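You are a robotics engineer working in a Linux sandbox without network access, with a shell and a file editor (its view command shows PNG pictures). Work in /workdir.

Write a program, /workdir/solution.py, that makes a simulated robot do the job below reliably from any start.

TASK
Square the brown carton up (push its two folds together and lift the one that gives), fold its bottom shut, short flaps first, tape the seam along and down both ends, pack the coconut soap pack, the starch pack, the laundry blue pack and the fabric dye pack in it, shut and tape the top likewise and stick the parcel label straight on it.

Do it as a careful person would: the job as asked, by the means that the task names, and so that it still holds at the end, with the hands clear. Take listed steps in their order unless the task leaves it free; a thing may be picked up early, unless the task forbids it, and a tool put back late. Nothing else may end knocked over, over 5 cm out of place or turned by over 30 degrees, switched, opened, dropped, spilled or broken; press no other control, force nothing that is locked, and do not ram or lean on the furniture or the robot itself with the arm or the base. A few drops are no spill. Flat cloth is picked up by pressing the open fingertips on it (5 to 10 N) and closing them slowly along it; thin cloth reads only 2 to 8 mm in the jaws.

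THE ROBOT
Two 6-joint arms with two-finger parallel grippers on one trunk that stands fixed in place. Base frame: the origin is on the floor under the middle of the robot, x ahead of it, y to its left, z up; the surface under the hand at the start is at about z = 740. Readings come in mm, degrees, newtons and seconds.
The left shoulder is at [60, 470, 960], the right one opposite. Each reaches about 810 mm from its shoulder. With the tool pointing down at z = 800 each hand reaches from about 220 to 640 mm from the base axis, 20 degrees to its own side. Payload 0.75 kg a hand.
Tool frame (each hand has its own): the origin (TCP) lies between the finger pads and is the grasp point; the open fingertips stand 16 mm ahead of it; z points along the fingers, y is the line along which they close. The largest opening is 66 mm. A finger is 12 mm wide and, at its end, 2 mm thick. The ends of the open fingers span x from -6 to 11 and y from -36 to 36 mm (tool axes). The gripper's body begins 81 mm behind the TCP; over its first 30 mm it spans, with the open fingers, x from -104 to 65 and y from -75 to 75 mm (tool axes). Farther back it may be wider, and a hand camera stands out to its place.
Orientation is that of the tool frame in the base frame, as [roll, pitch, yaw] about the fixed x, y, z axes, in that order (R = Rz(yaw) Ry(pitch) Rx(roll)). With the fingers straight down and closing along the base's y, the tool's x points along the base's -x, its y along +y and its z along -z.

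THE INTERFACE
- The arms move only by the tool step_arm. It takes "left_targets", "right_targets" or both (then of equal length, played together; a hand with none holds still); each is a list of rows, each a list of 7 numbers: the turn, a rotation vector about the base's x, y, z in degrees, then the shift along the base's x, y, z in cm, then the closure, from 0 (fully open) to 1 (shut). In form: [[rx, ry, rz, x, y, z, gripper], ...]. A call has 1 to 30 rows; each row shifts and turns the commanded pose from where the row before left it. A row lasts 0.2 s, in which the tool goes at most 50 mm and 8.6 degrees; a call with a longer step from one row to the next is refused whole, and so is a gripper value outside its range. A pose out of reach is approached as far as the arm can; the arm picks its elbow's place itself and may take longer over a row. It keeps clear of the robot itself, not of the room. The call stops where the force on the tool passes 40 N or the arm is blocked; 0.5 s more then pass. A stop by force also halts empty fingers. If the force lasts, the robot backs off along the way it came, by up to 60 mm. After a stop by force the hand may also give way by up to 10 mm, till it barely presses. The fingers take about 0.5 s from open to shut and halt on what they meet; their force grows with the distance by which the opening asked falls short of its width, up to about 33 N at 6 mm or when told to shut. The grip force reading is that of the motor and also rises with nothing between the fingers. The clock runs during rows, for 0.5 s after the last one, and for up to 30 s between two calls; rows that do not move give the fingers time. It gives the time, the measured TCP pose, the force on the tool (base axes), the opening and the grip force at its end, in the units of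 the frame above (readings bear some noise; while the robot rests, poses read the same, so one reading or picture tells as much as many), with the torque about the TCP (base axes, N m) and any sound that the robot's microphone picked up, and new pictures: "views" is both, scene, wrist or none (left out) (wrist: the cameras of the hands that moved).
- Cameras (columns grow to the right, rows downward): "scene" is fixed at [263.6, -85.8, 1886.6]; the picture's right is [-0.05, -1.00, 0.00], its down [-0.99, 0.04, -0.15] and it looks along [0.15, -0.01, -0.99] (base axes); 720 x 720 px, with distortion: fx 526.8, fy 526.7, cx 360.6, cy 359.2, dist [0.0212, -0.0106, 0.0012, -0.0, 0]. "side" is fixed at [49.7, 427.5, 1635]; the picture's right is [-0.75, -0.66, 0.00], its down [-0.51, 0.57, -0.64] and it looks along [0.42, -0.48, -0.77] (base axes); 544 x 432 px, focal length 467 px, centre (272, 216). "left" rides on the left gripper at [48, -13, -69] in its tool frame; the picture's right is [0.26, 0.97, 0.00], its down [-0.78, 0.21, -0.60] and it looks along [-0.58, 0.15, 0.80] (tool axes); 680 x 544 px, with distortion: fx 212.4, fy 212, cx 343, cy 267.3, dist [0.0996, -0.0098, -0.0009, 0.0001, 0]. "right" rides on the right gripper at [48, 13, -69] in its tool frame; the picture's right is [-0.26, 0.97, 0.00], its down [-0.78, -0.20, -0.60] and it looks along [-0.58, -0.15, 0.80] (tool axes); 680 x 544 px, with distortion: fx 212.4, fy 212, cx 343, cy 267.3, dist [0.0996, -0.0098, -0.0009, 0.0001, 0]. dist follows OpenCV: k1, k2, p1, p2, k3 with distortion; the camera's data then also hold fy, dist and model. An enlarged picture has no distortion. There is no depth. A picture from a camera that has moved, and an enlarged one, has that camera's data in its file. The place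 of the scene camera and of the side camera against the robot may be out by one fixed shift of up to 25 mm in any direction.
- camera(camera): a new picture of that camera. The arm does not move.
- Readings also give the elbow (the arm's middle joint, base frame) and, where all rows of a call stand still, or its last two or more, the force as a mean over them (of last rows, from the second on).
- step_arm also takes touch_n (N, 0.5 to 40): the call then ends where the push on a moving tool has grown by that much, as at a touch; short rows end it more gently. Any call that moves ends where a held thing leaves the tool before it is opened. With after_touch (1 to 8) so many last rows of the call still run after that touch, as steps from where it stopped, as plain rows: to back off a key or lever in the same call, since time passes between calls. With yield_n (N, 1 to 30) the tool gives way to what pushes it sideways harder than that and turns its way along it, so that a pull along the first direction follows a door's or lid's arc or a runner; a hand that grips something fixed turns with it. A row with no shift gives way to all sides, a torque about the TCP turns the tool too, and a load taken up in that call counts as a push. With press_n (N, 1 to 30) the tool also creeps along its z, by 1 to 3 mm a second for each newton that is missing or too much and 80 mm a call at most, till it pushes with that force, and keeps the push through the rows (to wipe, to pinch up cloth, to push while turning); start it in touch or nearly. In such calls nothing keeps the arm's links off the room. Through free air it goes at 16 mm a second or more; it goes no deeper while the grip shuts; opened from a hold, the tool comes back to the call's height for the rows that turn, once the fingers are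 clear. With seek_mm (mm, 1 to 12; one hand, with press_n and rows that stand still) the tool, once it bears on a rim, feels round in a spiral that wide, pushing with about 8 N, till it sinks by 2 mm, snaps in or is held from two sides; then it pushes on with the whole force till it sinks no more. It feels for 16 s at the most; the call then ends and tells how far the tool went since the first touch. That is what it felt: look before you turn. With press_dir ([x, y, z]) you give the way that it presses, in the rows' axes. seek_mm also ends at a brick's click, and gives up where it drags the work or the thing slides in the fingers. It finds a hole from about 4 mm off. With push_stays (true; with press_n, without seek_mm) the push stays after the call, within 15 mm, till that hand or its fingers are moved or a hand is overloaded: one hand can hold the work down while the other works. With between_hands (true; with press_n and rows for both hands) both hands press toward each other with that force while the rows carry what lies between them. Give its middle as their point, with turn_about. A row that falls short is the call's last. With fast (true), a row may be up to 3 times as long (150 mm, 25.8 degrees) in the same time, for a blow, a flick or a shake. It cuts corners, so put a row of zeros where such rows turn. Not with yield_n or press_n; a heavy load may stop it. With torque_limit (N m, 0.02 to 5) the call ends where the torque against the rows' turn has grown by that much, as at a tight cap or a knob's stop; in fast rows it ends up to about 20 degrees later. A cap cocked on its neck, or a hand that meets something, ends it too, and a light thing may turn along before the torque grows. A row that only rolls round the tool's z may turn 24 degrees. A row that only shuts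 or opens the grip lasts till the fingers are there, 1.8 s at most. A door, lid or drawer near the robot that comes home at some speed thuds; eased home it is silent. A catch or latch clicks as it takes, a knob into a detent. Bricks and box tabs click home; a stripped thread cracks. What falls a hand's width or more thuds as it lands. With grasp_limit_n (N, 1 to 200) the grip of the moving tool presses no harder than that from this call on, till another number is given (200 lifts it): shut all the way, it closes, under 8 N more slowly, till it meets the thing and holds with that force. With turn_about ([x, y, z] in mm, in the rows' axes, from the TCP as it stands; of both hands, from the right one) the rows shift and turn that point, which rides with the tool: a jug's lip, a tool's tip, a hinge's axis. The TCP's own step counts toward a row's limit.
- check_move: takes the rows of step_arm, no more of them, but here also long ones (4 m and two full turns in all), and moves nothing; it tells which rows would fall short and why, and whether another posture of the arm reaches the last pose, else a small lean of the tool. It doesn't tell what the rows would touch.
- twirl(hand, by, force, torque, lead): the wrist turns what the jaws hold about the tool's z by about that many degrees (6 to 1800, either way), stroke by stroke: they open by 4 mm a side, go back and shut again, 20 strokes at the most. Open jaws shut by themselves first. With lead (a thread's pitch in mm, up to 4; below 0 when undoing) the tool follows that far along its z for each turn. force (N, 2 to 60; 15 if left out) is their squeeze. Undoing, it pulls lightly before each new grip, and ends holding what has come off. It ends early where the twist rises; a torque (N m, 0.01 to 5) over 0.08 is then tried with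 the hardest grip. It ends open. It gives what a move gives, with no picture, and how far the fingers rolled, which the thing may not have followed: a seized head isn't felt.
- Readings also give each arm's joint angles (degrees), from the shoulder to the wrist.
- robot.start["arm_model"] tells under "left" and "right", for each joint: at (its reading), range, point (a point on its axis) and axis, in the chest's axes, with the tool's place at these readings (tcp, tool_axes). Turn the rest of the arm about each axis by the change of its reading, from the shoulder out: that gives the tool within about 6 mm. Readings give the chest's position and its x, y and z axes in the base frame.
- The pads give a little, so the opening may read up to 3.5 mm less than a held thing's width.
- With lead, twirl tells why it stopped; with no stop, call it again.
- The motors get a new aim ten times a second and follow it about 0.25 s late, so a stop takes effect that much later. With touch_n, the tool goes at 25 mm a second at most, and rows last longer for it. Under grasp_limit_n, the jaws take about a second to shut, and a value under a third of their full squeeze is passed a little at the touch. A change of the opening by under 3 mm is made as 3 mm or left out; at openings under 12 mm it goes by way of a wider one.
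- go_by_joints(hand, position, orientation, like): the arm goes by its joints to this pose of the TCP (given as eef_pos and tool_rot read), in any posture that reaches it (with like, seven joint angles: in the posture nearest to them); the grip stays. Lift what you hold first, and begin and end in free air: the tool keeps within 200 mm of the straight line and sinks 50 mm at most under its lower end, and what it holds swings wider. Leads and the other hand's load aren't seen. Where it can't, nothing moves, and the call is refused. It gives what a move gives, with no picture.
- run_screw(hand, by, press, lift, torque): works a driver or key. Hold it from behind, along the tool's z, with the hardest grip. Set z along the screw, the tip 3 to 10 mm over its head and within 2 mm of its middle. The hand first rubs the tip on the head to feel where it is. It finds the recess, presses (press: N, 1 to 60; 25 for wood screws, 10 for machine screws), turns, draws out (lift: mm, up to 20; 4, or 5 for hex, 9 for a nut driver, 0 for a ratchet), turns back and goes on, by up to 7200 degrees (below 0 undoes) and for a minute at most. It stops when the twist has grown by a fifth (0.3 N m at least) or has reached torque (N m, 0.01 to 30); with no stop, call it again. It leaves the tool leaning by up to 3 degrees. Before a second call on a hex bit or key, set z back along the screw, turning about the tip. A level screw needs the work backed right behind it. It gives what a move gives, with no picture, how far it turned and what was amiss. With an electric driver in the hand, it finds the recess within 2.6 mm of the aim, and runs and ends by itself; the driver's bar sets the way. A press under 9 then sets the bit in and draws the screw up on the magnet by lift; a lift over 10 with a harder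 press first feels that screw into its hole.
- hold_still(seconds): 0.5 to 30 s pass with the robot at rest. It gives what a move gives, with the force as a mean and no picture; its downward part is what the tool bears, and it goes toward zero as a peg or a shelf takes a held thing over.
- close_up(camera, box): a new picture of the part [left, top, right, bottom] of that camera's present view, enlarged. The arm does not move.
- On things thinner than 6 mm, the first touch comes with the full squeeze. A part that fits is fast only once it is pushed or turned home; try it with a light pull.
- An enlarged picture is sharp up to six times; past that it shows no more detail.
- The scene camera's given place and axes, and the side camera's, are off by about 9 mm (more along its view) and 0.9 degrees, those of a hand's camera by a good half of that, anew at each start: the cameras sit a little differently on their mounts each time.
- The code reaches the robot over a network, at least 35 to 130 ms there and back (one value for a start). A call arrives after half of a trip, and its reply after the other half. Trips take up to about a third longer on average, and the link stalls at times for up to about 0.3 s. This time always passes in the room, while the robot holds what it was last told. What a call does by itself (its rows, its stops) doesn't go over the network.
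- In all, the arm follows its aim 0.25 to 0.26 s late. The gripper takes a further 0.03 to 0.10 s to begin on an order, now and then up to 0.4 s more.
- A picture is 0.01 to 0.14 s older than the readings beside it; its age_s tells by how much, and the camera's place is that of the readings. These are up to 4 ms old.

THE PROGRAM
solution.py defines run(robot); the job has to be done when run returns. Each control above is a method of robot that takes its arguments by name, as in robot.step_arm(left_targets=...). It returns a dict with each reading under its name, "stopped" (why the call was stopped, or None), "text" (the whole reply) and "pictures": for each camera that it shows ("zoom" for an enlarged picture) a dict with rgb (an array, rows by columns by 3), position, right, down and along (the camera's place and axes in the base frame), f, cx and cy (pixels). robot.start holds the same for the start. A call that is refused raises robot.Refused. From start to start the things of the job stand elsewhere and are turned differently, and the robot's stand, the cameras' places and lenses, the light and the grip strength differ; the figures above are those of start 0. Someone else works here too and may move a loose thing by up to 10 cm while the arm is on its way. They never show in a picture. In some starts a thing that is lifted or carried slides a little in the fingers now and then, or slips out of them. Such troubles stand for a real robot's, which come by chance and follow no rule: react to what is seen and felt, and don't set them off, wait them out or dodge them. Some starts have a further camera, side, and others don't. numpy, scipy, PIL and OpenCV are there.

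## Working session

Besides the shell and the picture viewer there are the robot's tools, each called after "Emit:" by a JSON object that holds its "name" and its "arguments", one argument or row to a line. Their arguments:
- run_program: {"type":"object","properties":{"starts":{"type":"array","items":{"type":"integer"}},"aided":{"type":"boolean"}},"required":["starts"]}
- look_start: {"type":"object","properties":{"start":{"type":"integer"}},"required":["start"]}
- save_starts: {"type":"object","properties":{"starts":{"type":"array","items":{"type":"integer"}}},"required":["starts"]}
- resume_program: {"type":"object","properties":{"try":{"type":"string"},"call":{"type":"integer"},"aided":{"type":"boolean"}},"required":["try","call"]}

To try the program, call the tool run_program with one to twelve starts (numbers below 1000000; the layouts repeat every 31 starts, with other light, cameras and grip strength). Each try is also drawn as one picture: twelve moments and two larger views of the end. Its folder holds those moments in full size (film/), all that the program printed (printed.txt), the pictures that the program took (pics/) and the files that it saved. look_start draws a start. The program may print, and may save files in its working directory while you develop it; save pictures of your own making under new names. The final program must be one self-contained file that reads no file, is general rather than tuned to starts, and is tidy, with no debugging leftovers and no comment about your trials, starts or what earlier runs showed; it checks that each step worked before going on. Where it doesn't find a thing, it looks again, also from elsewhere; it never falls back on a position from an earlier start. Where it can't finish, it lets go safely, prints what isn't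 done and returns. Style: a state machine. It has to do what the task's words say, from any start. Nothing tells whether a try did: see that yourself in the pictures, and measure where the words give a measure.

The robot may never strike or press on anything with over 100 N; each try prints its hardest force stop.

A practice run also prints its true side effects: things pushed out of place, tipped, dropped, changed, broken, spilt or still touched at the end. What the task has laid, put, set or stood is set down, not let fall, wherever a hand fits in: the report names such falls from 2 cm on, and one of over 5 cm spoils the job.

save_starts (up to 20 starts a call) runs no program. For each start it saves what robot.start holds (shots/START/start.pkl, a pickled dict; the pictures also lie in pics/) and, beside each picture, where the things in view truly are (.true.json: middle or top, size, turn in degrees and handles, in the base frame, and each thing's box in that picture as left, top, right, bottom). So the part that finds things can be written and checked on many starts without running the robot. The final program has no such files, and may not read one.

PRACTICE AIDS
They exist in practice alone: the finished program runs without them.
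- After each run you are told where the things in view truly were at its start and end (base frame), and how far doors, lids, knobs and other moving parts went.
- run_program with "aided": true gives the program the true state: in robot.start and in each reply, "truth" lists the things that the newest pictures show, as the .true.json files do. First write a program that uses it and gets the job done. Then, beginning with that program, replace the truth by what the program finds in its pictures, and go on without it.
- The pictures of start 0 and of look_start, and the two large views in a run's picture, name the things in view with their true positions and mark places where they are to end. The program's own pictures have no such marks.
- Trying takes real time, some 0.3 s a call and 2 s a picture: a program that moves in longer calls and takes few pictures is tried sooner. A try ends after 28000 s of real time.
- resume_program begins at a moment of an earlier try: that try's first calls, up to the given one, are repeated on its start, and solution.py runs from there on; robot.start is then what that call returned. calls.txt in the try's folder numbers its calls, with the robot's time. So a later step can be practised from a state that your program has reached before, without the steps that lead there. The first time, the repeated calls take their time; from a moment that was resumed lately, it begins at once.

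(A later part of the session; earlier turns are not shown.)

```bash
cd /workdir && cat src/b_vision.py
```

```text
# ------------------------------------------------------------------ pictures

Colour = namedtuple("Colour", "hues plain full")
Colour.__doc__ = "A colour's range of hues, and how strongly a bare background and the colour itself show it."
BROWN, BLUE, WHITE = Colour((14, 42), 0.06, 0.2), Colour((195, 245), 0.03, 0.15), Colour(None, 0.5, 0.9)
GREEN, YELLOW, RED = Colour((100, 165), 0.03, 0.11), Colour((39.5, 70), 0.04, 0.17), Colour((-30, 12), 0.03, 0.15)
CORNERS = np.array([(a, b, c) for a in (0, 1) for b in (0, 1) for c in (0, 1)], float)
Edges = namedtuple("Edges", "view ends share target normal scale tried")
Edges.__doc__ = "Points of an outline (each between two vertices of a model) and where a picture shows them."
Fit = namedtuple("Fit", "values doubt support edges")
Fit.__doc__ = "The fitted values, their uncertainty, the share of the outline in view that agrees (nan if hidden), and the edges."


def cuboid(corner, a, b, c):
    return corner + CORNERS @ np.array([a, b, c])


def cylinder(centre, axes_, radius, half):
    a = np.arange(0, 360, 15)
    rim = centre + radius * (np.outer(cos(a), axes_[:, 0]) + np.outer(sin(a), axes_[:, 1]))
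    return np.concatenate([rim + axes_[:, 2] * half, rim - axes_[:, 2] * half])


def sample(image, pixels):
    """The image's values at an array (rows by columns by 2) of pixel positions; zero outside it."""
    return cv2.remap(image, pixels.astype(np.float32), None, cv2.INTER_LINEAR)


class View:
    """A picture, the place of its camera and which of its pixels the arms leave free."""

    def __init__(self, camera, picture, position, axes_):
        self.camera, self.position, self.axes = camera, position, axes_
        self.rgb = cv2.GaussianBlur(picture["rgb"].astype(np.float32), (0, 0), 0.7)
        self.focal, self.centre = vec(picture["f"], picture.get("fy", picture["f"])), vec(picture["cx"], picture["cy"])
        self.distortion = picture.get("dist", np.zeros(5))
        self.free = np.pad(np.ones(np.subtract(self.rgb.shape[:2], 4), np.float32), 2)
        self.grey, self.maps = vec(150, 150, 150), {}

    def rays(self, points):
        """The points on the plane one unit ahead of the camera, and their depths."""
        c = (points - self.position) @ self.axes
        return c[..., :2] / np.maximum(c[..., 2:], 1.0), c[..., 2]

    def project(self, points):
        xy = self.rays(points)[0]
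        xy = xy * np.minimum(1, 2.4 / (np.linalg.norm(xy, axis=-1, keepdims=True) + 1e-9))
        k1, k2, p1, p2, k3 = self.distortion
        x, y = xy[..., 0], xy[..., 1]
        r = x * x + y * y
        radial = 1 + r * (k1 + r * (k2 + r * k3))
        bent = (x * radial + 2 * p1 * x * y + p2 * (r + 2 * x * x), y * radial + p1 * (r + 2 * y * y) + 2 * p2 * x * y)
        return np.stack(bent, -1) * self.focal + self.centre - 0.5

    def hide(self, vertices):
        """Marks the pixels behind a convex body as not free."""
        points = (vertices[:, None] + (vertices - vertices[:, None]) * vec(0, 0.25, 0.5)[:, None, None, None]).reshape(-1, 3)
        points = points[self.rays(points)[1] > 4]
        if len(points) > 2:
            cv2.fillConvexPoly(self.free, cv2.convexHull(self.project(points).astype(np.int32)), 0.0)

    def table_grey(self):
        """The commonest of the greyer colours in the table's plane."""
        grid = np.stack(np.meshgrid(np.arange(290, 640, 8.0), np.arange(-600, 500, 8.0), [TABLE]), -1)[:, :, 0]
        pixels = self.project(grid)
        colours = sample(self.rgb, pixels)[sample(self.free, pixels) > 0.99] + 8
        chroma = np.log(colours / colours.mean(1, keepdims=True))
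        middle = ZERO
        for share in (40, 40, 30):
            off = np.linalg.norm(chroma - middle, axis=1)
            middle = np.median(chroma[off <= np.percentile(off, share)], 0)
        colours = colours[off <= np.percentile(off, share)]
        return np.median(colours, 0) - 8

    def map(self, colour):
        """How much of the colour each pixel has, and that as a share of the pixel's brightness."""
        if colour not in self.maps:
            rgb = self.rgb / self.grey.astype(np.float32)
            most, least = rgb.max(2), rgb.min(2)
            if colour.hues:
                off = np.abs(wrap(cv2.cvtColor(rgb, cv2.COLOR_RGB2HSV)[..., 0] - sum(colour.hues) / 2))
                amount = (most - least) * np.clip((np.ptp(colour.hues) / 2 - off) / 4 + 0.5, 0, 1).astype(np.float32)
                self.maps[colour] = amount, amount / (most + least + 0.15)
            else:
                self.maps[colour] = (least / np.percentile(least, 99.5),) * 2
        return self.maps[colour]

    def evidence(self, colour, points):
        """For a grid of points: 1 where they have the colour, -1 where they lack it, 0 where they aren't seen."""
        pixels = self.project(points)
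        share = (sample(self.map(colour)[1], pixels) - colour.plain) / (colour.full - colour.plain)
        return (2 * np.clip(share, 0, 1) - 1) * sample(self.free, pixels) * (self.rays(points)[1] > 10)

    def outline(self, parts, colour, spacing):
        """Points on the joint outline of a model's parts of one colour, as pairs of vertices and shares between them."""
        vertices = np.concatenate([part for _, part in parts])
        flat, depth = self.rays(vertices)
        hulls, first = [], 0
        for tint, part in parts:
            own = np.arange(first, first + len(part))
            first += len(part)
            if depth[own].min() > 10:
                hulls.append((tint, own[cv2.convexHull(flat[own].astype(np.float32), returnPoints=False)[:, 0]]))
        rows = []
        for index, (tint, hull) in enumerate(hulls):
            for a, b in zip(hull, np.roll(hull, -1)):
                count = int(round(np.linalg.norm(vertices[a] - vertices[b]) / spacing)) if tint == colour else 0
                rows += [(index, a, b, (k + 0.5) / count) for k in range(count)]
        rows = np.array(rows).reshape(-1, 4)
        owner, ends, share = rows[:, 0], rows[:, 1:3].astype(int), rows[:, 3:]
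        points, depth = self.rays(between(vertices, ends, share))
        along = flat[ends[:, 1]] - flat[ends[:, 0]]
        out = along[:, ::-1] * [1, -1] / (np.linalg.norm(along, axis=1) * depth + 1e-9)[:, None]
        keep = np.ones(len(rows), bool)
        for index, (tint, hull) in enumerate(hulls):
            sides = flat[np.roll(hull, -1)] - flat[hull]
            if tint in (colour, None):
                for beyond in (0.7, 4):
                    d = (points + out * beyond)[:, None] - flat[hull]
                    keep &= (owner == index) | (sides[:, 0] * d[..., 1] - sides[:, 1] * d[..., 0] < 0).any(1)
        return ends[keep], share[keep]

    def edges(self, parts, colour, reach, spacing):
        """Looks across a model's outline, up to reach mm each way, for the step from the colour to the background."""
        vertices = np.concatenate([part for _, part in parts])
        ends, share = self.outline(parts, colour, spacing)
        points = between(vertices, ends, share)
        pixels = self.project(points)
        along = self.project(between(vertices, ends, share + 0.01)) - pixels
        normal = along[:, ::-1] * [1, -1] / (np.linalg.norm(along, axis=1, keepdims=True) + 1e-9)
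        scale = self.rays(points)[1] / self.focal[0]
        keep = np.zeros(len(points), bool)
        if len(points):
            keep = sample(self.free, np.stack([pixels - normal * 3, pixels + normal * 3])).min(0) > 0.99
        if not keep.any():
            return Edges(self, ends[keep], share[keep], pixels[keep], normal[keep], scale[keep], 0)
        ends, share, pixels, normal, scale = (a[keep] for a in (ends, share, pixels, normal, scale))
        half = int(3 * np.clip(2 / np.median(scale), 2, 5))
        far = int(3 * min(70, max(2.5, reach / np.median(scale))))
        steps = np.arange(-far - half, far + half + 1) / 3
        lines = pixels[:, None] + steps[:, None] * normal[:, None]
        amount, ratio = (sample(image, lines) for image in self.map(colour))
        slope = np.sign(np.arange(half, -half - 1, -1))[None] / half
        drop = cv2.filter2D(amount, -1, slope)[:, half:-half]
        contrast = (ratio[:, :-2 * half] - ratio[:, 2 * half:]) / (colour.full - colour.plain)
        free = sample(self.free, lines)
        drop *= (contrast > 0.4) & (free[:, :-2 * half] > 0.99) & (free[:, 2 * half:] > 0.99)
        best = (drop * (1 - 0.4 * np.abs(steps[half:-half]) * 3 / far)).argmax(1)
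        found = (drop[np.arange(len(best)), best] > 0) & (best > 0) & (best < 2 * far)
        near = np.abs(np.arange(2 * far + 1) - best[:, None]) <= half
        weight = np.maximum(drop - 0.7 * drop[np.arange(len(best)), best][:, None], 0) * near + 1e-9 * near
        target = pixels + normal * (weight @ steps[half:-half] / weight.sum(1))[:, None]
        return Edges(self, ends[found], share[found], target[found], normal[found], scale[found], len(found))


def between(vertices, ends, share):
    return vertices[ends[:, 0]] * (1 - share) + vertices[ends[:, 1]] * share


def misfit(edges, parts):
    """How far, in mm, a model's outline lies outside the edges that were seen."""
    vertices = np.concatenate([part for _, part in parts])
    return np.concatenate([((e.view.project(between(vertices, e.ends, e.share)) - e.target) * e.normal).sum(1) * e.scale
                           for e in edges])


def fit(views, model, guess, spread, reaches=(24, 14, 8, 5, 4), spacing=6):
    """Fits a model, which gives convex (colour, vertices) parts for some values, to its outline in the views."""
    guess, spread = np.array(guess, float), np.array(spread, float)
    values = guess.copy()
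    for reach in reaches:
        parts = model(values)
        edges = [view.edges(parts, colour, reach, spacing) for view in views for colour in {c for c, _ in parts if c}]
        errors = misfit(edges, parts)
        if len(errors) < 12:
            return Fit(values, spread, 0.0 if sum(e.tried for e in edges) > 20 else np.nan, edges)
        slopes = np.stack([misfit(edges, model(values + step)) - errors for step in np.diag(spread * 0.01)], 1) * 100
        step, trust = np.zeros(len(values)), 1 / (reach / 2.5) ** 2
        for width in np.linspace(reach / 2, reach / 4, 6):
            weighted = slopes.T * trust / (1 + ((errors + slopes @ step) / width) ** 2) ** 2
            variance = np.linalg.inv(weighted @ slopes + np.eye(len(values)))
            step = -variance @ (weighted @ errors + (values - guess) / spread)
        values = values + step * spread
    good = np.sum(np.abs(misfit(edges, model(values))) < 3)
    return Fit(values, np.sqrt(np.diag(variance)) * spread, good / max(sum(e.tried for e in edges), 30), edges)


def search(views, model, near, reach, turns, height, cell=3.0, gaps=1):
    """For each of turns, the place within reach of near where a model's shadow best covers its colours; the best first."""
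    radius = max(np.linalg.norm((part - near.centre)[:, :2], axis=1).max() for _, part in model(near)) + 80
    half = (np.ceil((np.array(reach) + radius) / cell) * np.ones(2)).astype(int)
    grid = near.at(z=height) + cell * np.stack(np.meshgrid(*[np.arange(-k, k + 1) for k in half], [0], indexing="ij"), -1)[:, :, 0]
    size = int(np.ceil(radius / cell))
    colours = {colour for colour, _ in model(near) if colour}
    filler = cv2.getStructuringElement(cv2.MORPH_ELLIPSE, (int(gaps / cell) | 1,) * 2)
    evidence = {(view, colour): cv2.morphologyEx(view.evidence(colour, grid), cv2.MORPH_CLOSE, filler)
                for view in views for colour in colours}
    found = []
    for turned in turns:
        parts, score, area = model(near.moved(turned=turned)), 0, 0
        for (view, colour), seen in evidence.items():
            shadow = np.zeros((2 * size + 1,) * 2, np.float32)
            for tint, part in parts:
                rays = part - view.position
                cast = view.position + rays * ((TABLE + height - view.position[2]) / np.minimum(rays[:, 2:], -20))
                cells = ((cast - near.centre)[:, 1::-1] / cell + size) * 8
                if tint == colour:
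                    cv2.fillConvexPoly(shadow, cv2.convexHull(cells.astype(np.int32)), 1.0, shift=3)
            ring = cv2.dilate(shadow, np.ones((9, 9))) - shadow
            score = score + cv2.matchTemplate(seen, shadow - ring, cv2.TM_CCORR)
            area += shadow.sum() + ring.sum()
        i, j = np.unravel_index(score.argmax(), score.shape)
        found.append((score[i, j] / area, Place(*grid[i + size, j + size, :2], near.heading + turned)))
    return [place for _, place in sorted(found, key=lambda pair: -pair[0])]
```

```bash
cd /workdir && cat src/c_eyes.py
```

```text
# ------------------------------------------------------------------ the things

LENGTH, WIDTH, CARD, FLAP = 220.0, 150.0, 3.5, 76.5     # the carton between its creases, its card, a flap
LONG_WALL, SHORT_WALL = 101.0, 93.0                     # the walls' heights
FLAT = 2.0                                              # the angle between the walls of the flat carton
MIDDLE = {"bottom": 127.0, "top": 52.3}                 # of the walls above the table, with that face up
GUN_ROLL, GUN_ROLLER, GUN_HEIGHT = vec(129.5, 27.3, 0), vec(235, -33, 0), 29.3
PACKS = {"coconut soap pack": ((95, 52, 36), GREEN), "starch pack": ((90, 50, 34), YELLOW),
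         "laundry blue pack": ((70, 46, 30), BLUE), "fabric dye pack": ((80, 48, 28), RED)}
TRAY, TRAY_FLOOR = (265, 190, 10), 4.5
LABEL, FEEDER_TOP = (114.0, 76.0), 75.0

Thing = namedtuple("Thing", "name model usual spread height gaps", defaults=(1,))
Thing.__doc__ = "What to look for: model(place, shape) gives its parts, whose colour may have gaps; shape is near usual."


class Sighting(namedtuple("Sighting", "thing place shape doubt support")):
    """Where a thing was seen, how uncertain that is, and the share of its outline in view that agrees."""

    def sure(self):
        return self.support > 0.55 and self.doubt < 1.2


def carton(origin, frame, skew, upper=(0, 0, 0, 0), lower=0):
    """The carton's walls and flaps; origin is the middle of a long wall's inner face, the frame's z the tube's axis."""
    u, n, w = frame.T
    across = (u * cos(skew) + n * sin(skew)) * WIDTH
    hinges = [origin - u * LENGTH / 2, origin + u * LENGTH / 2, origin + u * LENGTH / 2 + across, origin - u * LENGTH / 2 + across]
    parts = []
    for a, b, height, angle in zip(hinges, hinges[1:] + hinges[:1], (LONG_WALL, SHORT_WALL) * 2, upper):
        along = unit(b - a)
        inward = n * (along @ u) - u * (along @ n)
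        parts.append(cuboid(a - w * height / 2, b - a, w * height, -inward * CARD))
        for end, fold in ((w, angle), (-w, lower)):
            reach, normal = end * cos(fold) + inward * sin(fold), end * sin(fold) - inward * cos(fold)
            root = a + along * 2.5 + end * height / 2 - (inward + normal) * CARD / 2
            parts.append(cuboid(root, b - a - along * 5, reach * FLAP, normal * CARD))
    return [(BROWN, part) for part in parts]


def lying_carton(K, skew, lift=0.0, tilt=ZERO):
    return carton(K.at(z=CARD + lift), turn(tilt) @ np.stack([K.u, Z, K.n], 1), skew)


def standing_carton(K, face, skew, flaps):
    """The flaps' angles go round from the long one on the -n side."""
    origin = K.at(-cos(skew) * WIDTH / 2, -sin(skew) * WIDTH / 2, MIDDLE[face])
    return carton(origin, yaw(K.heading), skew, flaps, 90 if face == "top" else 0)


def tape_gun(origin, frame):
    """Its handle, roll and hub; origin is in the handle, the frame's x runs to the nose and its z along the roll's axis."""
    handle = cuboid(origin + frame @ vec(-58, -9.7, -14.5), *(frame * [127, 19.4, 29]).T)
    middle = origin + frame @ GUN_ROLL
    return [(BLUE, handle), (BROWN, cylinder(middle, frame, 53.4, 24.6)),
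            (BLUE, cylinder(middle + frame[:, 2] * 24.4, frame, 36.8, 0.1))]


def upright_box(P, size, foot, colour):
    return [(colour, cuboid(P.at(-size[0] / 2, -size[1] / 2, foot), P.u * size[0], P.n * size[1], Z * size[2]))]


def lying(skew, spread=10):
    return Thing("carton", lambda K, shape: lying_carton(K, *shape), [skew], [spread], 10 + 75 * sin(skew))


def standing(face, short, long, spread=6):
    """The carton with that face up and its upper flaps folded in by about these angles."""
    loose = face == "bottom" and short < 45
    return Thing("carton", lambda K, shape: standing_carton(K, face, shape[0], shape[1:]),
                 [90, long, short, long, short], [6 if loose else 1.5, *[spread] * 4], MIDDLE[face] + 20)


def lying_pack(name):
    size, colour = PACKS[name]
    return Thing(name, lambda P, shape: upright_box(P, np.subtract(size, [2.5, 1.5, 0]), TRAY_FLOOR, colour), [], [], size[2], 45)


def flat_label(height):
    return Thing("label", lambda P, shape: upright_box(P, (*LABEL, 0.2), height, WHITE), [], [], height)


LYING_GUN = Thing("tape gun", lambda G, shape: tape_gun(G.at(z=GUN_HEIGHT), yaw(G.heading)), [], [], 45)


def arm_parts(arm, q, opening):
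    """Convex bodies that cover an arm: its fingers, then its hand and links."""
    elbow, wrist, R, _ = links(arm.hand, q + arm.offset)
    elbow, wrist = elbow + arm.shift, wrist + arm.shift
    tcp = wrist + R[:, 2] * HAND
    rims = [(-10, 15, 6, 20), (-20, 24, 30, -30), (-30, 34, 46, -81)]
    fingers = [tcp + np.array([(x, side * (opening / 2 + y), z) for back, front, thick, z in rims
                               for x in (back, front) for y in (-3, thick)]) @ R.T for side in (1, -1)]
    ball = np.concatenate([np.eye(3), -np.eye(3), (CORNERS - 0.5) * 1.2]) * 58
    return fingers, [tcp + HULL @ R.T * 1.12, np.concatenate([wrist + ball, elbow + ball]),
                     np.concatenate([elbow + ball, SHOULDER[arm.hand] + ball]),
                     np.concatenate([wrist + ball, tcp - R[:, 2] * 130 + ball])]


def axes_of(picture):
    return Rotation.from_matrix(np.stack([picture["right"], picture["down"], picture["along"]], 1)).as_matrix()


class Eyes:
    """The cameras, their calibration against the arms, and the finding of things."""

    def __init__(self, body):
        self.body = body
        pictures = body.reading["pictures"]
        self.scene = pictures["scene"]
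        self.scene_error = np.zeros(6)
        self.lenses, self.greys = {}, {}
        for hand in HANDS:
            R = Rotation.from_euler("xyz", body.reading[hand + "_tool_rot"], degrees=True).as_matrix()
            self.lenses[hand] = R.T @ (pictures[hand]["position"] - body.reading[hand + "_eef_pos"]), R.T @ axes_of(pictures[hand])
        self.greys = {camera: self.view(camera, pictures[camera]).table_grey() for camera in ("scene", *HANDS)}
        self.overview = self.view("scene", self.scene)

    def camera_place(self, camera, q):
        if camera == "scene":
            return self.scene["position"] + self.scene_error[3:], turn(self.scene_error[:3]) @ axes_of(self.scene)
        arm, (position, axes_) = self.body.arms[camera], self.lenses[camera]
        p, R = forward(camera, q + arm.offset)
        return p + arm.shift + R @ (position + arm.mount[3:]), R @ turn(arm.mount[:3]) @ axes_

    def view(self, camera, picture):
        body = self.body
        q = None if camera == "scene" else body.joints(camera)
        view = View(camera, picture, *self.camera_place(camera, q))
        view.joints = q
        for hand in HANDS:
            fingers, rest = arm_parts(body.arms[hand], body.joints(hand), body.opening(hand))
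            for part in fingers + (rest[1:3] if hand == camera else rest):
                view.hide(part)
        view.grey = self.greys.get(camera, view.grey)
        return view

    def look(self, cameras, target, extent):
        """New views; that of the scene camera is enlarged to show extent mm round the target."""
        views = []
        for camera in cameras:
            if camera == "scene":
                size = np.array(self.overview.rgb.shape[1::-1])
                half = min(self.scene["f"] * extent / np.linalg.norm(target - self.overview.position), size.min() / 2)
                middle = np.clip(self.overview.project(target), half, size - half)
                reply = self.body.call("close_up", camera=camera, box=[int(v) for v in (*middle - half, *middle + half)])
                views.append(self.view(camera, reply["pictures"]["zoom"]))
            else:
                views.append(self.view(camera, self.body.call("camera", camera=camera)["pictures"][camera]))
        return views

    def refine(self, views, thing, place, shape, reaches=(24, 14, 8, 5, 4)):
        found = fit(views, lambda x: thing.model(Place(*x[:3]), x[3:]), [*place.centre[:2], place.heading, *shape],
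                    [30, 30, 12, *thing.spread], reaches, 6 if thing.name == "carton" else 3)
        return Sighting(thing, Place(*found.values[:3]), found.values[3:], found.doubt[:3].max(), found.support)

    def locate(self, views, things, near, reach, turns):
        """The best sighting of one of these things within reach of near and turned from it by about one of turns."""
        sightings = []
        for thing in things:
            places = search(views, lambda P: thing.model(P, thing.usual), near, reach, turns, thing.height, gaps=thing.gaps)
            while places:
                sightings.append(self.refine(views, thing, places[0], thing.usual))
                unlike = [P for P in places if abs(wrap(P.heading - places[0].heading, 180)) > 30]
                places = [] if sightings[-1].support > 0.8 else unlike
        return max(sightings, key=lambda sighting: np.nan_to_num(sighting.support))

    def gun_in_hand(self, hold):
        """The gun's handle and axes in the right tool's frame, which are about as hold gives them; None if it isn't there."""
        p, R = self.body.pose("right")
        tcp = p - R @ self.body.arms["right"].point

        def held(x):
            frame = turn(x[3:]) @ hold[1]
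            return hold[0] + x[:3] + (hold[1] - frame) @ hold[1].T @ -hold[0], frame

        found = fit(self.look(["right"], p, 0), lambda x: tape_gun(tcp + R @ held(x)[0], R @ held(x)[1]),
                    np.zeros(6), [5, 0.5, 5, 0.7, 6, 0.7], (16, 10, 6, 4, 3), 3)
        return held(found.values) if found.support > 0.5 else None

    def sight_flat(self, view, K):
        """The flat carton's edges in one picture, whatever the error of the camera's place; None if they aren't clear."""
        K = search([view], lambda K: lying_carton(K, FLAT), K, 70, range(-9, 10, 3), 10, 4)[0]
        found = fit([view], lambda x: lying_carton(Place(*x[:3]), FLAT, x[3], vec(*x[4:], 0)),
                    [*K.centre[:2], K.heading, 0, 0, 0], [30, 30, 6, 15, 4, 4], (30, 20, 12, 8, 5, 3))
        return found.edges[0] if found.support > 0.7 else None

    def calibrate(self, K, edges):
        """Fits the arms' offsets and the cameras' places to the flat carton's edges; gives the misfit left, in mm."""
        arms = [self.body.arms[hand] for hand in HANDS]
        spread = vec(*[*[1.5] * 3, *[3] * 3, 10, 10, 3, *[0.5] * 3, *[3] * 3, 0.5] * 2, *[0.7] * 3, *[15] * 3, 0.5, 40, 40, 5)

        def errors(scaled):
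            x = scaled * spread
            for arm, own in zip(arms, (x[:16], x[16:32])):
                arm.offset, arm.shift, arm.mount = own[:6], own[6:9], own[9:15]
            self.scene_error = x[32:38]
            blur = {"left": x[15], "right": x[31], "scene": x[38]}
            for e in edges:
                e.view.position, e.view.axes = self.camera_place(e.view.camera, e.view.joints)
            halo = np.concatenate([blur[e.view.camera] * e.scale for e in edges])
            return misfit(edges, lying_carton(K.moved(*x[39:]), FLAT)) + halo

        def residuals(scaled, width):
            off = errors(scaled)
            return np.concatenate([off / np.sqrt(1 + np.abs(off) / width) / 3, scaled])

        scaled = np.zeros(len(spread))
        for width in (100, 1):
            scaled = least_squares(residuals, scaled, args=(width,), max_nfev=12, ftol=1e-3).x
        left = np.median(np.abs(errors(scaled)))
        self.overview = self.view("scene", self.scene)
        return left, K.moved(*(scaled * spread)[39:])
```

```bash
cd /workdir && sed -n 1,360p src/d_job.py
```

```text
# ------------------------------------------------------------------ the job

END_WALL = LENGTH / 2 + CARD
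SEAM_HEIGHT = {"bottom": 179.0, "top": 105.5}           # of the shut flaps, with that face of the carton up
GUN_LEAN, GUN_ANGLE = 15.0, 35.0                        # of the fingers toward the nose: picking up, and in use
GUN_WEIGHT, GUN_NOSE, ROLLER_RADIUS = 4.5, 191.0, 12.0
GUN_GRIP, GUN_BALANCE = vec(55.5, 0, -9), vec(110, 10, 0)
ROLLING = END_WALL + ROLLER_RADIUS                      # where the roller's middle is on an end wall
SPREAD = {"bottom": 0, "top": -38}                      # how far in the long flaps stand before they are folded
FLOOR, PACK_BITE = 7.5, 16.0
LABEL_BITE, LABEL_ASIDE = 12.0, 27.0
PACKING = {                                             # place in the carton, lean of the hand that puts it there
    "coconut soap pack": (52, -35, 25), "starch pack": (52, 35, 25),
    "laundry blue pack": (-48, -35, -6), "fabric dye pack": (-48, 35, -6),
}
BACK_OF_TABLE = Block(Place(900, 0, 0), 500, 2000, 450)
BEYOND_CARTON = (vec(-40, 400, 390), vec(-150, 300, 450), vec(60, 330, 440))    # a hand camera's places, from the left
OVERHEAD = ((-50, 400, Y), (-90, 420, X), (40, 330, Y))                         # its places ahead and up, and its wide way


class Job:
    """The steps of the job; each is a state of the machine and gives the next one."""

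    def __init__(self, robot):
        self.body = Body(robot)
        self.eyes = Eyes(self.body)
        self.face, self.packed = "bottom", []
        self.seen = {}                                  # the last sighting of each thing
        self.carton = self.station = self.tray = None
        self.gun_ways = self.gun_axes = self.label_hold = None

    # ---- looking

    def watching(self, hand, eye, target, wide):
        """The pose that puts a hand's camera at eye, aimed at target with its wide way about along wide."""
        arm, lens = self.body.arms[hand], self.eyes.lenses[hand][0]
        ways = [Way(eye + R @ (arm.point - lens), R) for R in (axes(target - eye, wide), axes(target - eye, -wide))]
        return self.body.choose(ways, lambda way: {hand: [way]}, 30)

    def park(self, *hands, attempt=0):
        """Takes hands aside, to where their cameras see the carton."""
        target = self.station.at(z=100) if self.station else vec(430, -30, TABLE)
        self.body.swing({hand: self.watching(hand, target * [1, 1, 0] + Z * TABLE + BEYOND_CARTON[attempt] * [1, -SIDE[hand], 1],
                                             target, X) for hand in hands})

    def find(self, things, near, reach, turns, viewpoint):
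        """Looks for one of these things, from up to three viewpoints; viewpoint moves the hands and names the cameras."""
        views = []
        for attempt in range(3):
            views = views[-2:] + self.eyes.look(viewpoint(attempt), near.at(z=things[0].height), max(reach) + 200)
            sighting = self.eyes.locate(views, things, near, reach, turns)
            if sighting.sure():
                self.seen[sighting.thing.name] = sighting
                return sighting
        raise Trouble(f"the {things[0].name} can't be made out")

    def find_carton(self, *things, near=None, reach=(130, 130), hands=HANDS):
        def viewpoint(attempt):
            self.park(*hands, attempt=attempt)
            return ["scene", *hands]

        sighting = self.find(things, near or self.seen["carton"].place, reach, range(-48, 49, 6), viewpoint)
        self.carton = sighting.place
        return sighting

    def find_from_above(self, hand, thing, near, reach, turns):
        def viewpoint(attempt):
            ahead, up, wide = OVERHEAD[attempt]
            self.body.swing({hand: self.watching(hand, vec(min(near.centre[0], 500) + ahead, near.centre[1], TABLE + up),
                                                 near.at(z=thing.height), wide)})
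            return ["scene", hand]

        return self.find([thing], near, reach, turns, viewpoint).place

    def confirm(self, name, *cameras):
        """Makes sure, with the hands close by, that a thing is still where it was seen; gives its place."""
        before = self.seen[name]
        views = self.eyes.look(cameras, before.place.at(z=before.thing.height), 250)
        now = self.eyes.refine(views, before.thing, before.place, before.shape, (10, 6, 4))
        if now.support < 0.35 or np.linalg.norm(now.place.centre - before.place.centre) > 8 + 3 * now.doubt:
            raise Trouble(f"the {name} is no longer where it was seen")
        return now.place if now.sure() else before.place

    def nudge(self, shifts, step=15):
        self.body.move({hand: Way(self.body.aim(hand)[0] + shift, push=ZERO) for hand, shift in shifts.items()}, step)

    def withdraw(self, *hands):
        """Backs hands off along their fingers and lifts them clear of the work."""
        body = self.body
        for hand in hands:
            p, R = body.aim(hand)
            toward = unit((SHOULDER[hand] - p) * [1, 1, 0])

            def plan(pull):
                back = p - R[:, 2] * 35 + toward * pull / 5
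                return {hand: [Way(back, R, push=ZERO), Way(back + Z * (TABLE + 270 - back[2]) + toward * pull, R)]}

            if p[2] < TABLE + 230:
                body.move(plan(body.choose((0, 30, 60, 100, 150), plan, 0.5)), 15)

    def let_go(self, *hands):
        """Opens whatever the hands pinch and takes them away."""
        for hand in hands:
            arm = self.body.arms[hand]
            arm.weight = 0.0
            if arm.grip == 1 and self.body.opening(hand) > 2:
                self.body.grip(hand, max(0.0, 1 - (self.body.opening(hand) + 18) / FULL_OPENING))
            arm.point = FINGERTIPS
        self.withdraw(*hands)

    # ---- getting ready

    def get_ready(self):
        for hand in HANDS:
            self.body.take_over(hand, vec(350, -450 * SIDE[hand], 1080), leaning(Y))
        return self.calibrate

    def calibration_poses(self, hand, target, count):
        """Poses that show the target to a hand's camera, with the arm's joints as different as can be."""
        arm, lens = self.body.arms[hand], self.eyes.lenses[hand][0]
        toward = unit((SHOULDER[hand] - target) * [1, 1, 0])
        options = []
        for back, aside, roll, distance in product((-10, 15, 35, 50), (-45, -22, 0, 22, 45), range(0, 360, 45), (300, 390)):
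            R = leaning(yaw(roll) @ Y, (toward, back), (np.cross(Z, toward), aside))
            way = Way(target + R @ (arm.point - lens - Z * distance), R)
            if (way.p - R[:, 2] * HAND)[2] > TABLE + 300 and arm.leeway([way], [BACK_OF_TABLE]) > 12:
                options.append((arm.solve(way.p, way.R), way))
        angles = np.array([q for q, _ in options]) * [1, 1, 1, 1, 1, 0.6]
        chosen = [np.linalg.norm(angles - angles.mean(0), axis=1).argmin()]
        while len(chosen) < count:
            chosen.append(np.linalg.norm(angles[:, None] - angles[chosen], axis=2).min(1).argmax())
        return [options[i][1] for i in sorted(chosen, key=lambda i: angles[i, 5])]

    def calibrate(self):
        """Learns how the arms and cameras truly sit from pictures of the flat carton."""
        body, eyes = self.body, self.eyes
        flat = lying(FLAT, 0.2)

        def viewpoint(attempt):
            self.park(*HANDS, attempt=attempt)
            return ["scene"]

        K = self.find([flat], Place(450, 40, -90), (150, 240), range(-48, 49, 4), viewpoint).place
        middle = K.at(WIDTH / 2, 0, 10)
        edges = [eyes.sight_flat(*eyes.look(["scene"], middle, 260), K)]
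        for hand in HANDS:
            for way in self.calibration_poses(hand, middle, 8):
                body.swing({hand: way})
                edges.append(eyes.sight_flat(*eyes.look([hand], middle, 0), K))
            self.park(hand)
            self.confirm("carton", "scene")
        edges = [e for e in edges if e]
        cameras = [e.view.camera for e in edges]
        if "scene" not in cameras or min(map(cameras.count, HANDS)) < 5:
            raise Trouble("the cameras did not see enough of the carton")
        left_over, K = eyes.calibrate(K, edges)
        if left_over > 1.2:
            raise Trouble("the cameras do not agree on the carton")
        self.seen["carton"] = self.seen["carton"]._replace(place=K)
        return self.survey

    def survey(self):
        """Finds the tray and the tape gun, between which the carton is to stand."""
        near, packs = Place(480, 330, 0), []
        for name in PACKS:
            packs.append(self.find_from_above("left", lying_pack(name), near, (220, 240), range(-90, 90, 10)))
        heading = packs[0].heading + np.mean([wrap(P.heading - packs[0].heading, 180) for P in packs])
        self.tray = Block(Place(*np.mean([P.centre[:2] for P in packs], 0), heading), *TRAY)
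        self.park("left")
        self.find_from_above("right", LYING_GUN, Place(380, -330, 0), (150, 220), range(-42, 43, 6))
        return self.square

    def choose_station(self, face):
        """A place for the standing carton that both arms work well at, clear of the tray and the tape gun."""
        gun = self.seen["tape gun"].place

        def place(y):
            return Place(385, y, np.interp(y, [-70, 0], [-42, -34]) if face == "bottom" else -33)

        def cost(y):
            S = place(y)
            rim = np.array([S.at(u, n) for u in np.linspace(-114, 114, 13) for n in (-79, 0, 79)])
            to_gun = Block(S, 227, 157, 200).distance(np.array([gun.at(GUN_GRIP[0]), gun.at(GUN_ROLL[0])]))
            return max(0, 18 - self.tray.distance(rim)) + max(0, 105 - to_gun) / 2 + abs(y - (-40 if face == "bottom" else -15)) / 10

        return place(min(range(-70, 21, 2), key=cost))

    # ---- squaring

    def square(self):
        body = self.body
        K = self.find_carton(lying(FLAT, 0.2)).place
        body.arms["right"].point = vec(-6, 0, 16)
        near = back = rest = floor = 0.0

        def post(u, z, lean=29):
            return Way(K.at(u, near, z), turn(K.u * back) @ leaning(-K.u, (-K.u, lean)), 1.0)

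        def lifter(u, z, lean=10):
            return Way(K.at(u, near, z), leaning(-K.n, (K.u, lean)), 0.8)

        def arc(angle, inside):
            r = WIDTH - inside
            return lifter(110 + r * cos(angle), floor + CARD + r * sin(angle), np.interp(angle, [20, 60], [10, 20]))

        def guard(angle):
            height = np.interp(angle, [68, 78, 88, 100], [0, 16, 34, 58])
            return post(-114 + height / tan(angle), rest + height, np.interp(angle, [68, 78, 88, 100], [29, 35, 42, 48]))

        def trial(option):
            nonlocal near, back
            near, back = option
            return {"left": [post(-119, 90), post(-119, 0), guard(100)],
                    "right": [lifter(269, 90), lifter(269, 0), arc(100, 4)]}

        near, back = body.choose([(0, 0), (-30, 0), (0, -15), (-35, 10), (-35, 20), (-35, 30)], trial)
        body.swing({"left": post(-119, 90), "right": lifter(269, 90)})
        self.confirm("carton", "scene", *HANDS)
        body.move({"left": post(-119, 8), "right": lifter(269, 9)}, 12)
        body.move({"left": post(-119, -4), "right": lifter(269, -2)}, 4)
        rest, floor = body.pose("left")[0][2] - TABLE + 0.5, body.pose("right")[0][2] - TABLE - 1
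        z = floor + 7.5
        for _ in range(4):
            body.move({"left": post(-116, rest), "right": [lifter(268, z + 4), lifter(268, z), lifter(261, z)]}, 4)
            excess = body.pose("right")[0][2] - TABLE - floor - 8.3
            if abs(excess) < 1.3:
                break
            z -= 0.8 * excess
        body.move({"left": [post(-113, rest), post(-103, rest)], "right": [lifter(259, z), lifter(234, z)]}, 4)
        body.move({"right": lifter(229, z + 22)}, 4)
        body.move({"left": [post(u, rest) for u in (-104, -106, -108)],
                   "right": [arc(18, 24), arc(28, 15), arc(38, 9)]}, 6)
        body.move({"left": post(-110, rest), "right": [arc(a, 5) for a in (48, 58, 68)]}, 8)
        angles = (73, 78, 83, 88, 94, 100)
        body.move({"left": [guard(a) for a in angles], "right": [arc(a, 4) for a in angles]}, 6)
        slide = np.interp(K.centre[1], [-70, 130], [55, 130])
        self.nudge({hand: K.u * slide for hand in HANDS}, 10)
        held, start = body.aim("right")[0], body.aim("left")[0]

        def over(angle, up=0):
            return Way(held + K.u * 148 * (cos(angle) - cos(97)) + Z * (148 * (sin(angle) - sin(97)) + up))

        body.move({"left": [Way(start - K.u * 30 + Z * 10), Way(start - K.u * 140 + Z * 160)],
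                   "right": [over(103), over(109)]}, 14)
        body.move({"right": [over(a) for a in np.linspace(109, 139, 5)]}, 8)
        body.wait(3)
        body.move({"right": [over(a) for a in np.linspace(139, 85, 8)]}, 8)
        body.move({"right": [over(60, 15), over(40, 120)]}, 14)
        body.arms["right"].point = FINGERTIPS
        if self.find_carton(lying(83), lying(50), lying(20), near=K.moved(slide)).shape[0] < 70:
            raise Trouble("the carton did not stay square")
        return self.stand_up

    def stand_up(self):
        body = self.body
        K, skew = self.carton, self.seen["carton"].shape[0]
        S = self.station = self.choose_station("bottom")
        before, after = np.stack([K.u, K.n, Z], 1), np.stack([S.u, -Z, S.n], 1)

        def plan(option):
            slant, aside = option
            first = K.at(WIDTH * cos(skew) + aside, -90, 1.5 * CARD + WIDTH * sin(skew))
            last = S.at(aside, WIDTH / 2 + CARD / 2, 216)
            ways = []
            for k in np.linspace(0, 1, 13):
                p = first + (last - first) * k
                p[2] = TABLE + 216 * sin(90 * k) + 155 * cos(90 * k) + 28
                frame = turn(turn_between(before, after) * k) @ before
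                ways.append(Way(p, frame @ axes(vec(sin(slant), cos(slant), -tan(14 * (1 - k))), Z)))
            R, back = ways[0].R, first - ways[0].R[:, 2] * 62
            return {"left": [Way(back + Z * 50, R, 0.25), Way(back - Z * 4, R), Way(first - Z * 2, R), *ways,
                             Way(last, ways[-1].R)]}

        ways = plan(body.choose([(20, 0), (14, 0), (7, 0), (24, -20), (26, -40), (30, -55)], plan))["left"]
        body.swing({"left": ways[0]})
        self.confirm("carton", "scene", "right")
        body.move({"left": ways[1:3]}, 14)
        body.settle("left")
        if body.grip("left", 1.0) > 7:
            raise Trouble("the flap is not in the fingers")
        body.move({"left": ways[3:-1]}, 18, 5)
        body.move({"left": ways[-1]}, 6)
        body.grip("left", 0.6)
        self.nudge({"left": -body.aim("left")[1][:, 2] * 80})
        self.find_carton(standing("bottom", 0, 0, 3), near=S)
        return self.fold_short_flaps

    # ---- shutting a face

    def fold_short_flaps(self):
        body = self.body
        K = self.carton
        hinge = SEAM_HEIGHT[self.face] - 7
        slant = 20

        def fork(hand, angle, along, grip, off=0.0):
            out = K.u * SIDE[hand]
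            lean = np.interp(angle, [90, 150], [20, 7])
            z = -Z - out * tan(lean) + K.n * tan(slant)
            R = axes(z, np.cross(K.n, z))
            p = K.at(SIDE[hand] * LENGTH / 2, 23 + 0.6 * slant, hinge) + (Z * cos(angle) - out * sin(angle)) * along
            p = p + (out * cos(angle) + Z * sin(angle)) * (CARD + off + 3 * sin(angle))
            return Way(p + R[:, 1] * (1 - grip) * FULL_OPENING / 2 * np.sign(R[:, 1] @ -out), R, grip)

        def both(poses, step):
            body.move({hand: [fork(hand, *pose) for pose in poses] for hand in HANDS}, step)

        def trial(option):
            nonlocal slant
            slant = option
            return {hand: [fork(hand, 0, 88, 0.1, 25), fork(hand, 150, 56, 1.0)] for hand in HANDS}

        slant = body.choose((20, 24, 28, 32, 36), trial)
        body.swing({hand: fork(hand, 0, 88, 0.1, 25) for hand in HANDS})
        self.confirm("carton", "scene", *HANDS)
        both([(0, 62, 0.1, 14)], 12)
        body.settle(*HANDS, within=2.5)
        both([(0, 62, 0.3), (10, 62, 0.3), (25, 61, 0.3), (45, 60, 0.3)], 5)
        both([(70, 58, 0.4), (90, 54, 0.4), (100, 48, 0.4)], 8)
        deepest = 150 if self.face == "bottom" else 146
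        both([(100, 56, 1.0)] + [(a, 56, 1.0) for a in np.linspace(110, deepest, 4)], 7)
        body.move({hand: Way(push=(K.u * SIDE[hand] - Z) * 11) for hand in HANDS})
        body.wait(20)
        body.move({hand: Way(push=ZERO) for hand in HANDS})
        both([(a, 56, 1.0) for a in (125, 100, 70)] + [(30, 100, 1.0)], 14)
        self.find_carton(standing(self.face, 85, SPREAD[self.face]))
        return self.fold_long_flaps

    def at_long_flap(self, K, hand, angle, along, off=0.0, push=0.0, lean=0.0):
        """A shut fingertip by a long flap folded in by angle: along it from its crease, and off its outer face."""
        out = -K.n * SIDE[hand]
        normal = out * cos(angle) + Z * sin(angle)
        aside = -SIDE[hand] * np.interp(abs(angle), [10, 55], [17 if off >= 0 else 4, 0])
        p = K.at(aside, -SIDE[hand] * WIDTH / 2, SEAM_HEIGHT[self.face] - CARD)
        p = p + (Z * cos(angle) - out * sin(angle)) * along + normal * (CARD + off)
        return Way(p, leaning(K.n, (K.u * SIDE[hand], 36), (out, lean)), 1.0, -normal * push)

    def fold_long_flaps(self):
        body, K = self.body, self.carton

        def both(poses, step):
            body.move({hand: [self.at_long_flap(K, hand, *pose) for pose in poses] for hand in HANDS}, step)

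        if self.face == "bottom":
            body.swing({hand: self.at_long_flap(K, hand, 0, 110, 28) for hand in HANDS})
            self.confirm("carton", "scene", *HANDS)
            both([(0, 58, 24)], 14)
        else:
            body.swing({hand: self.at_long_flap(K, hand, 0, 110, 72, 0, 20) for hand in HANDS})
            self.confirm("carton", "scene", *HANDS)
            both([(0, 36, 68, 0, 20)], 14)
            both([(-35, 56, 16, 0, 20), (-20, 56, 14, 2, 14), (0, 56, 12, 2, 5)], 7)
        both([(0, 56, 9), (10, 56, 8, 3), (20, 56, 7, 6), (30, 56, 5, 8), (45, 56, 3, 9),
              (60, 55, 1, 10), (75, 54, 0, 12), (90, 54, 0, 14)], 5)
        body.wait(4)
        both([(75, 54, 0, 6), (55, 56, 0, 0), (25, 100, 0, 0)], 12)
        if self.find_carton(standing(self.face, 88, 53, 12)).shape[1::2].min() < 35:
            raise Trouble("a long flap did not stay folded")
```

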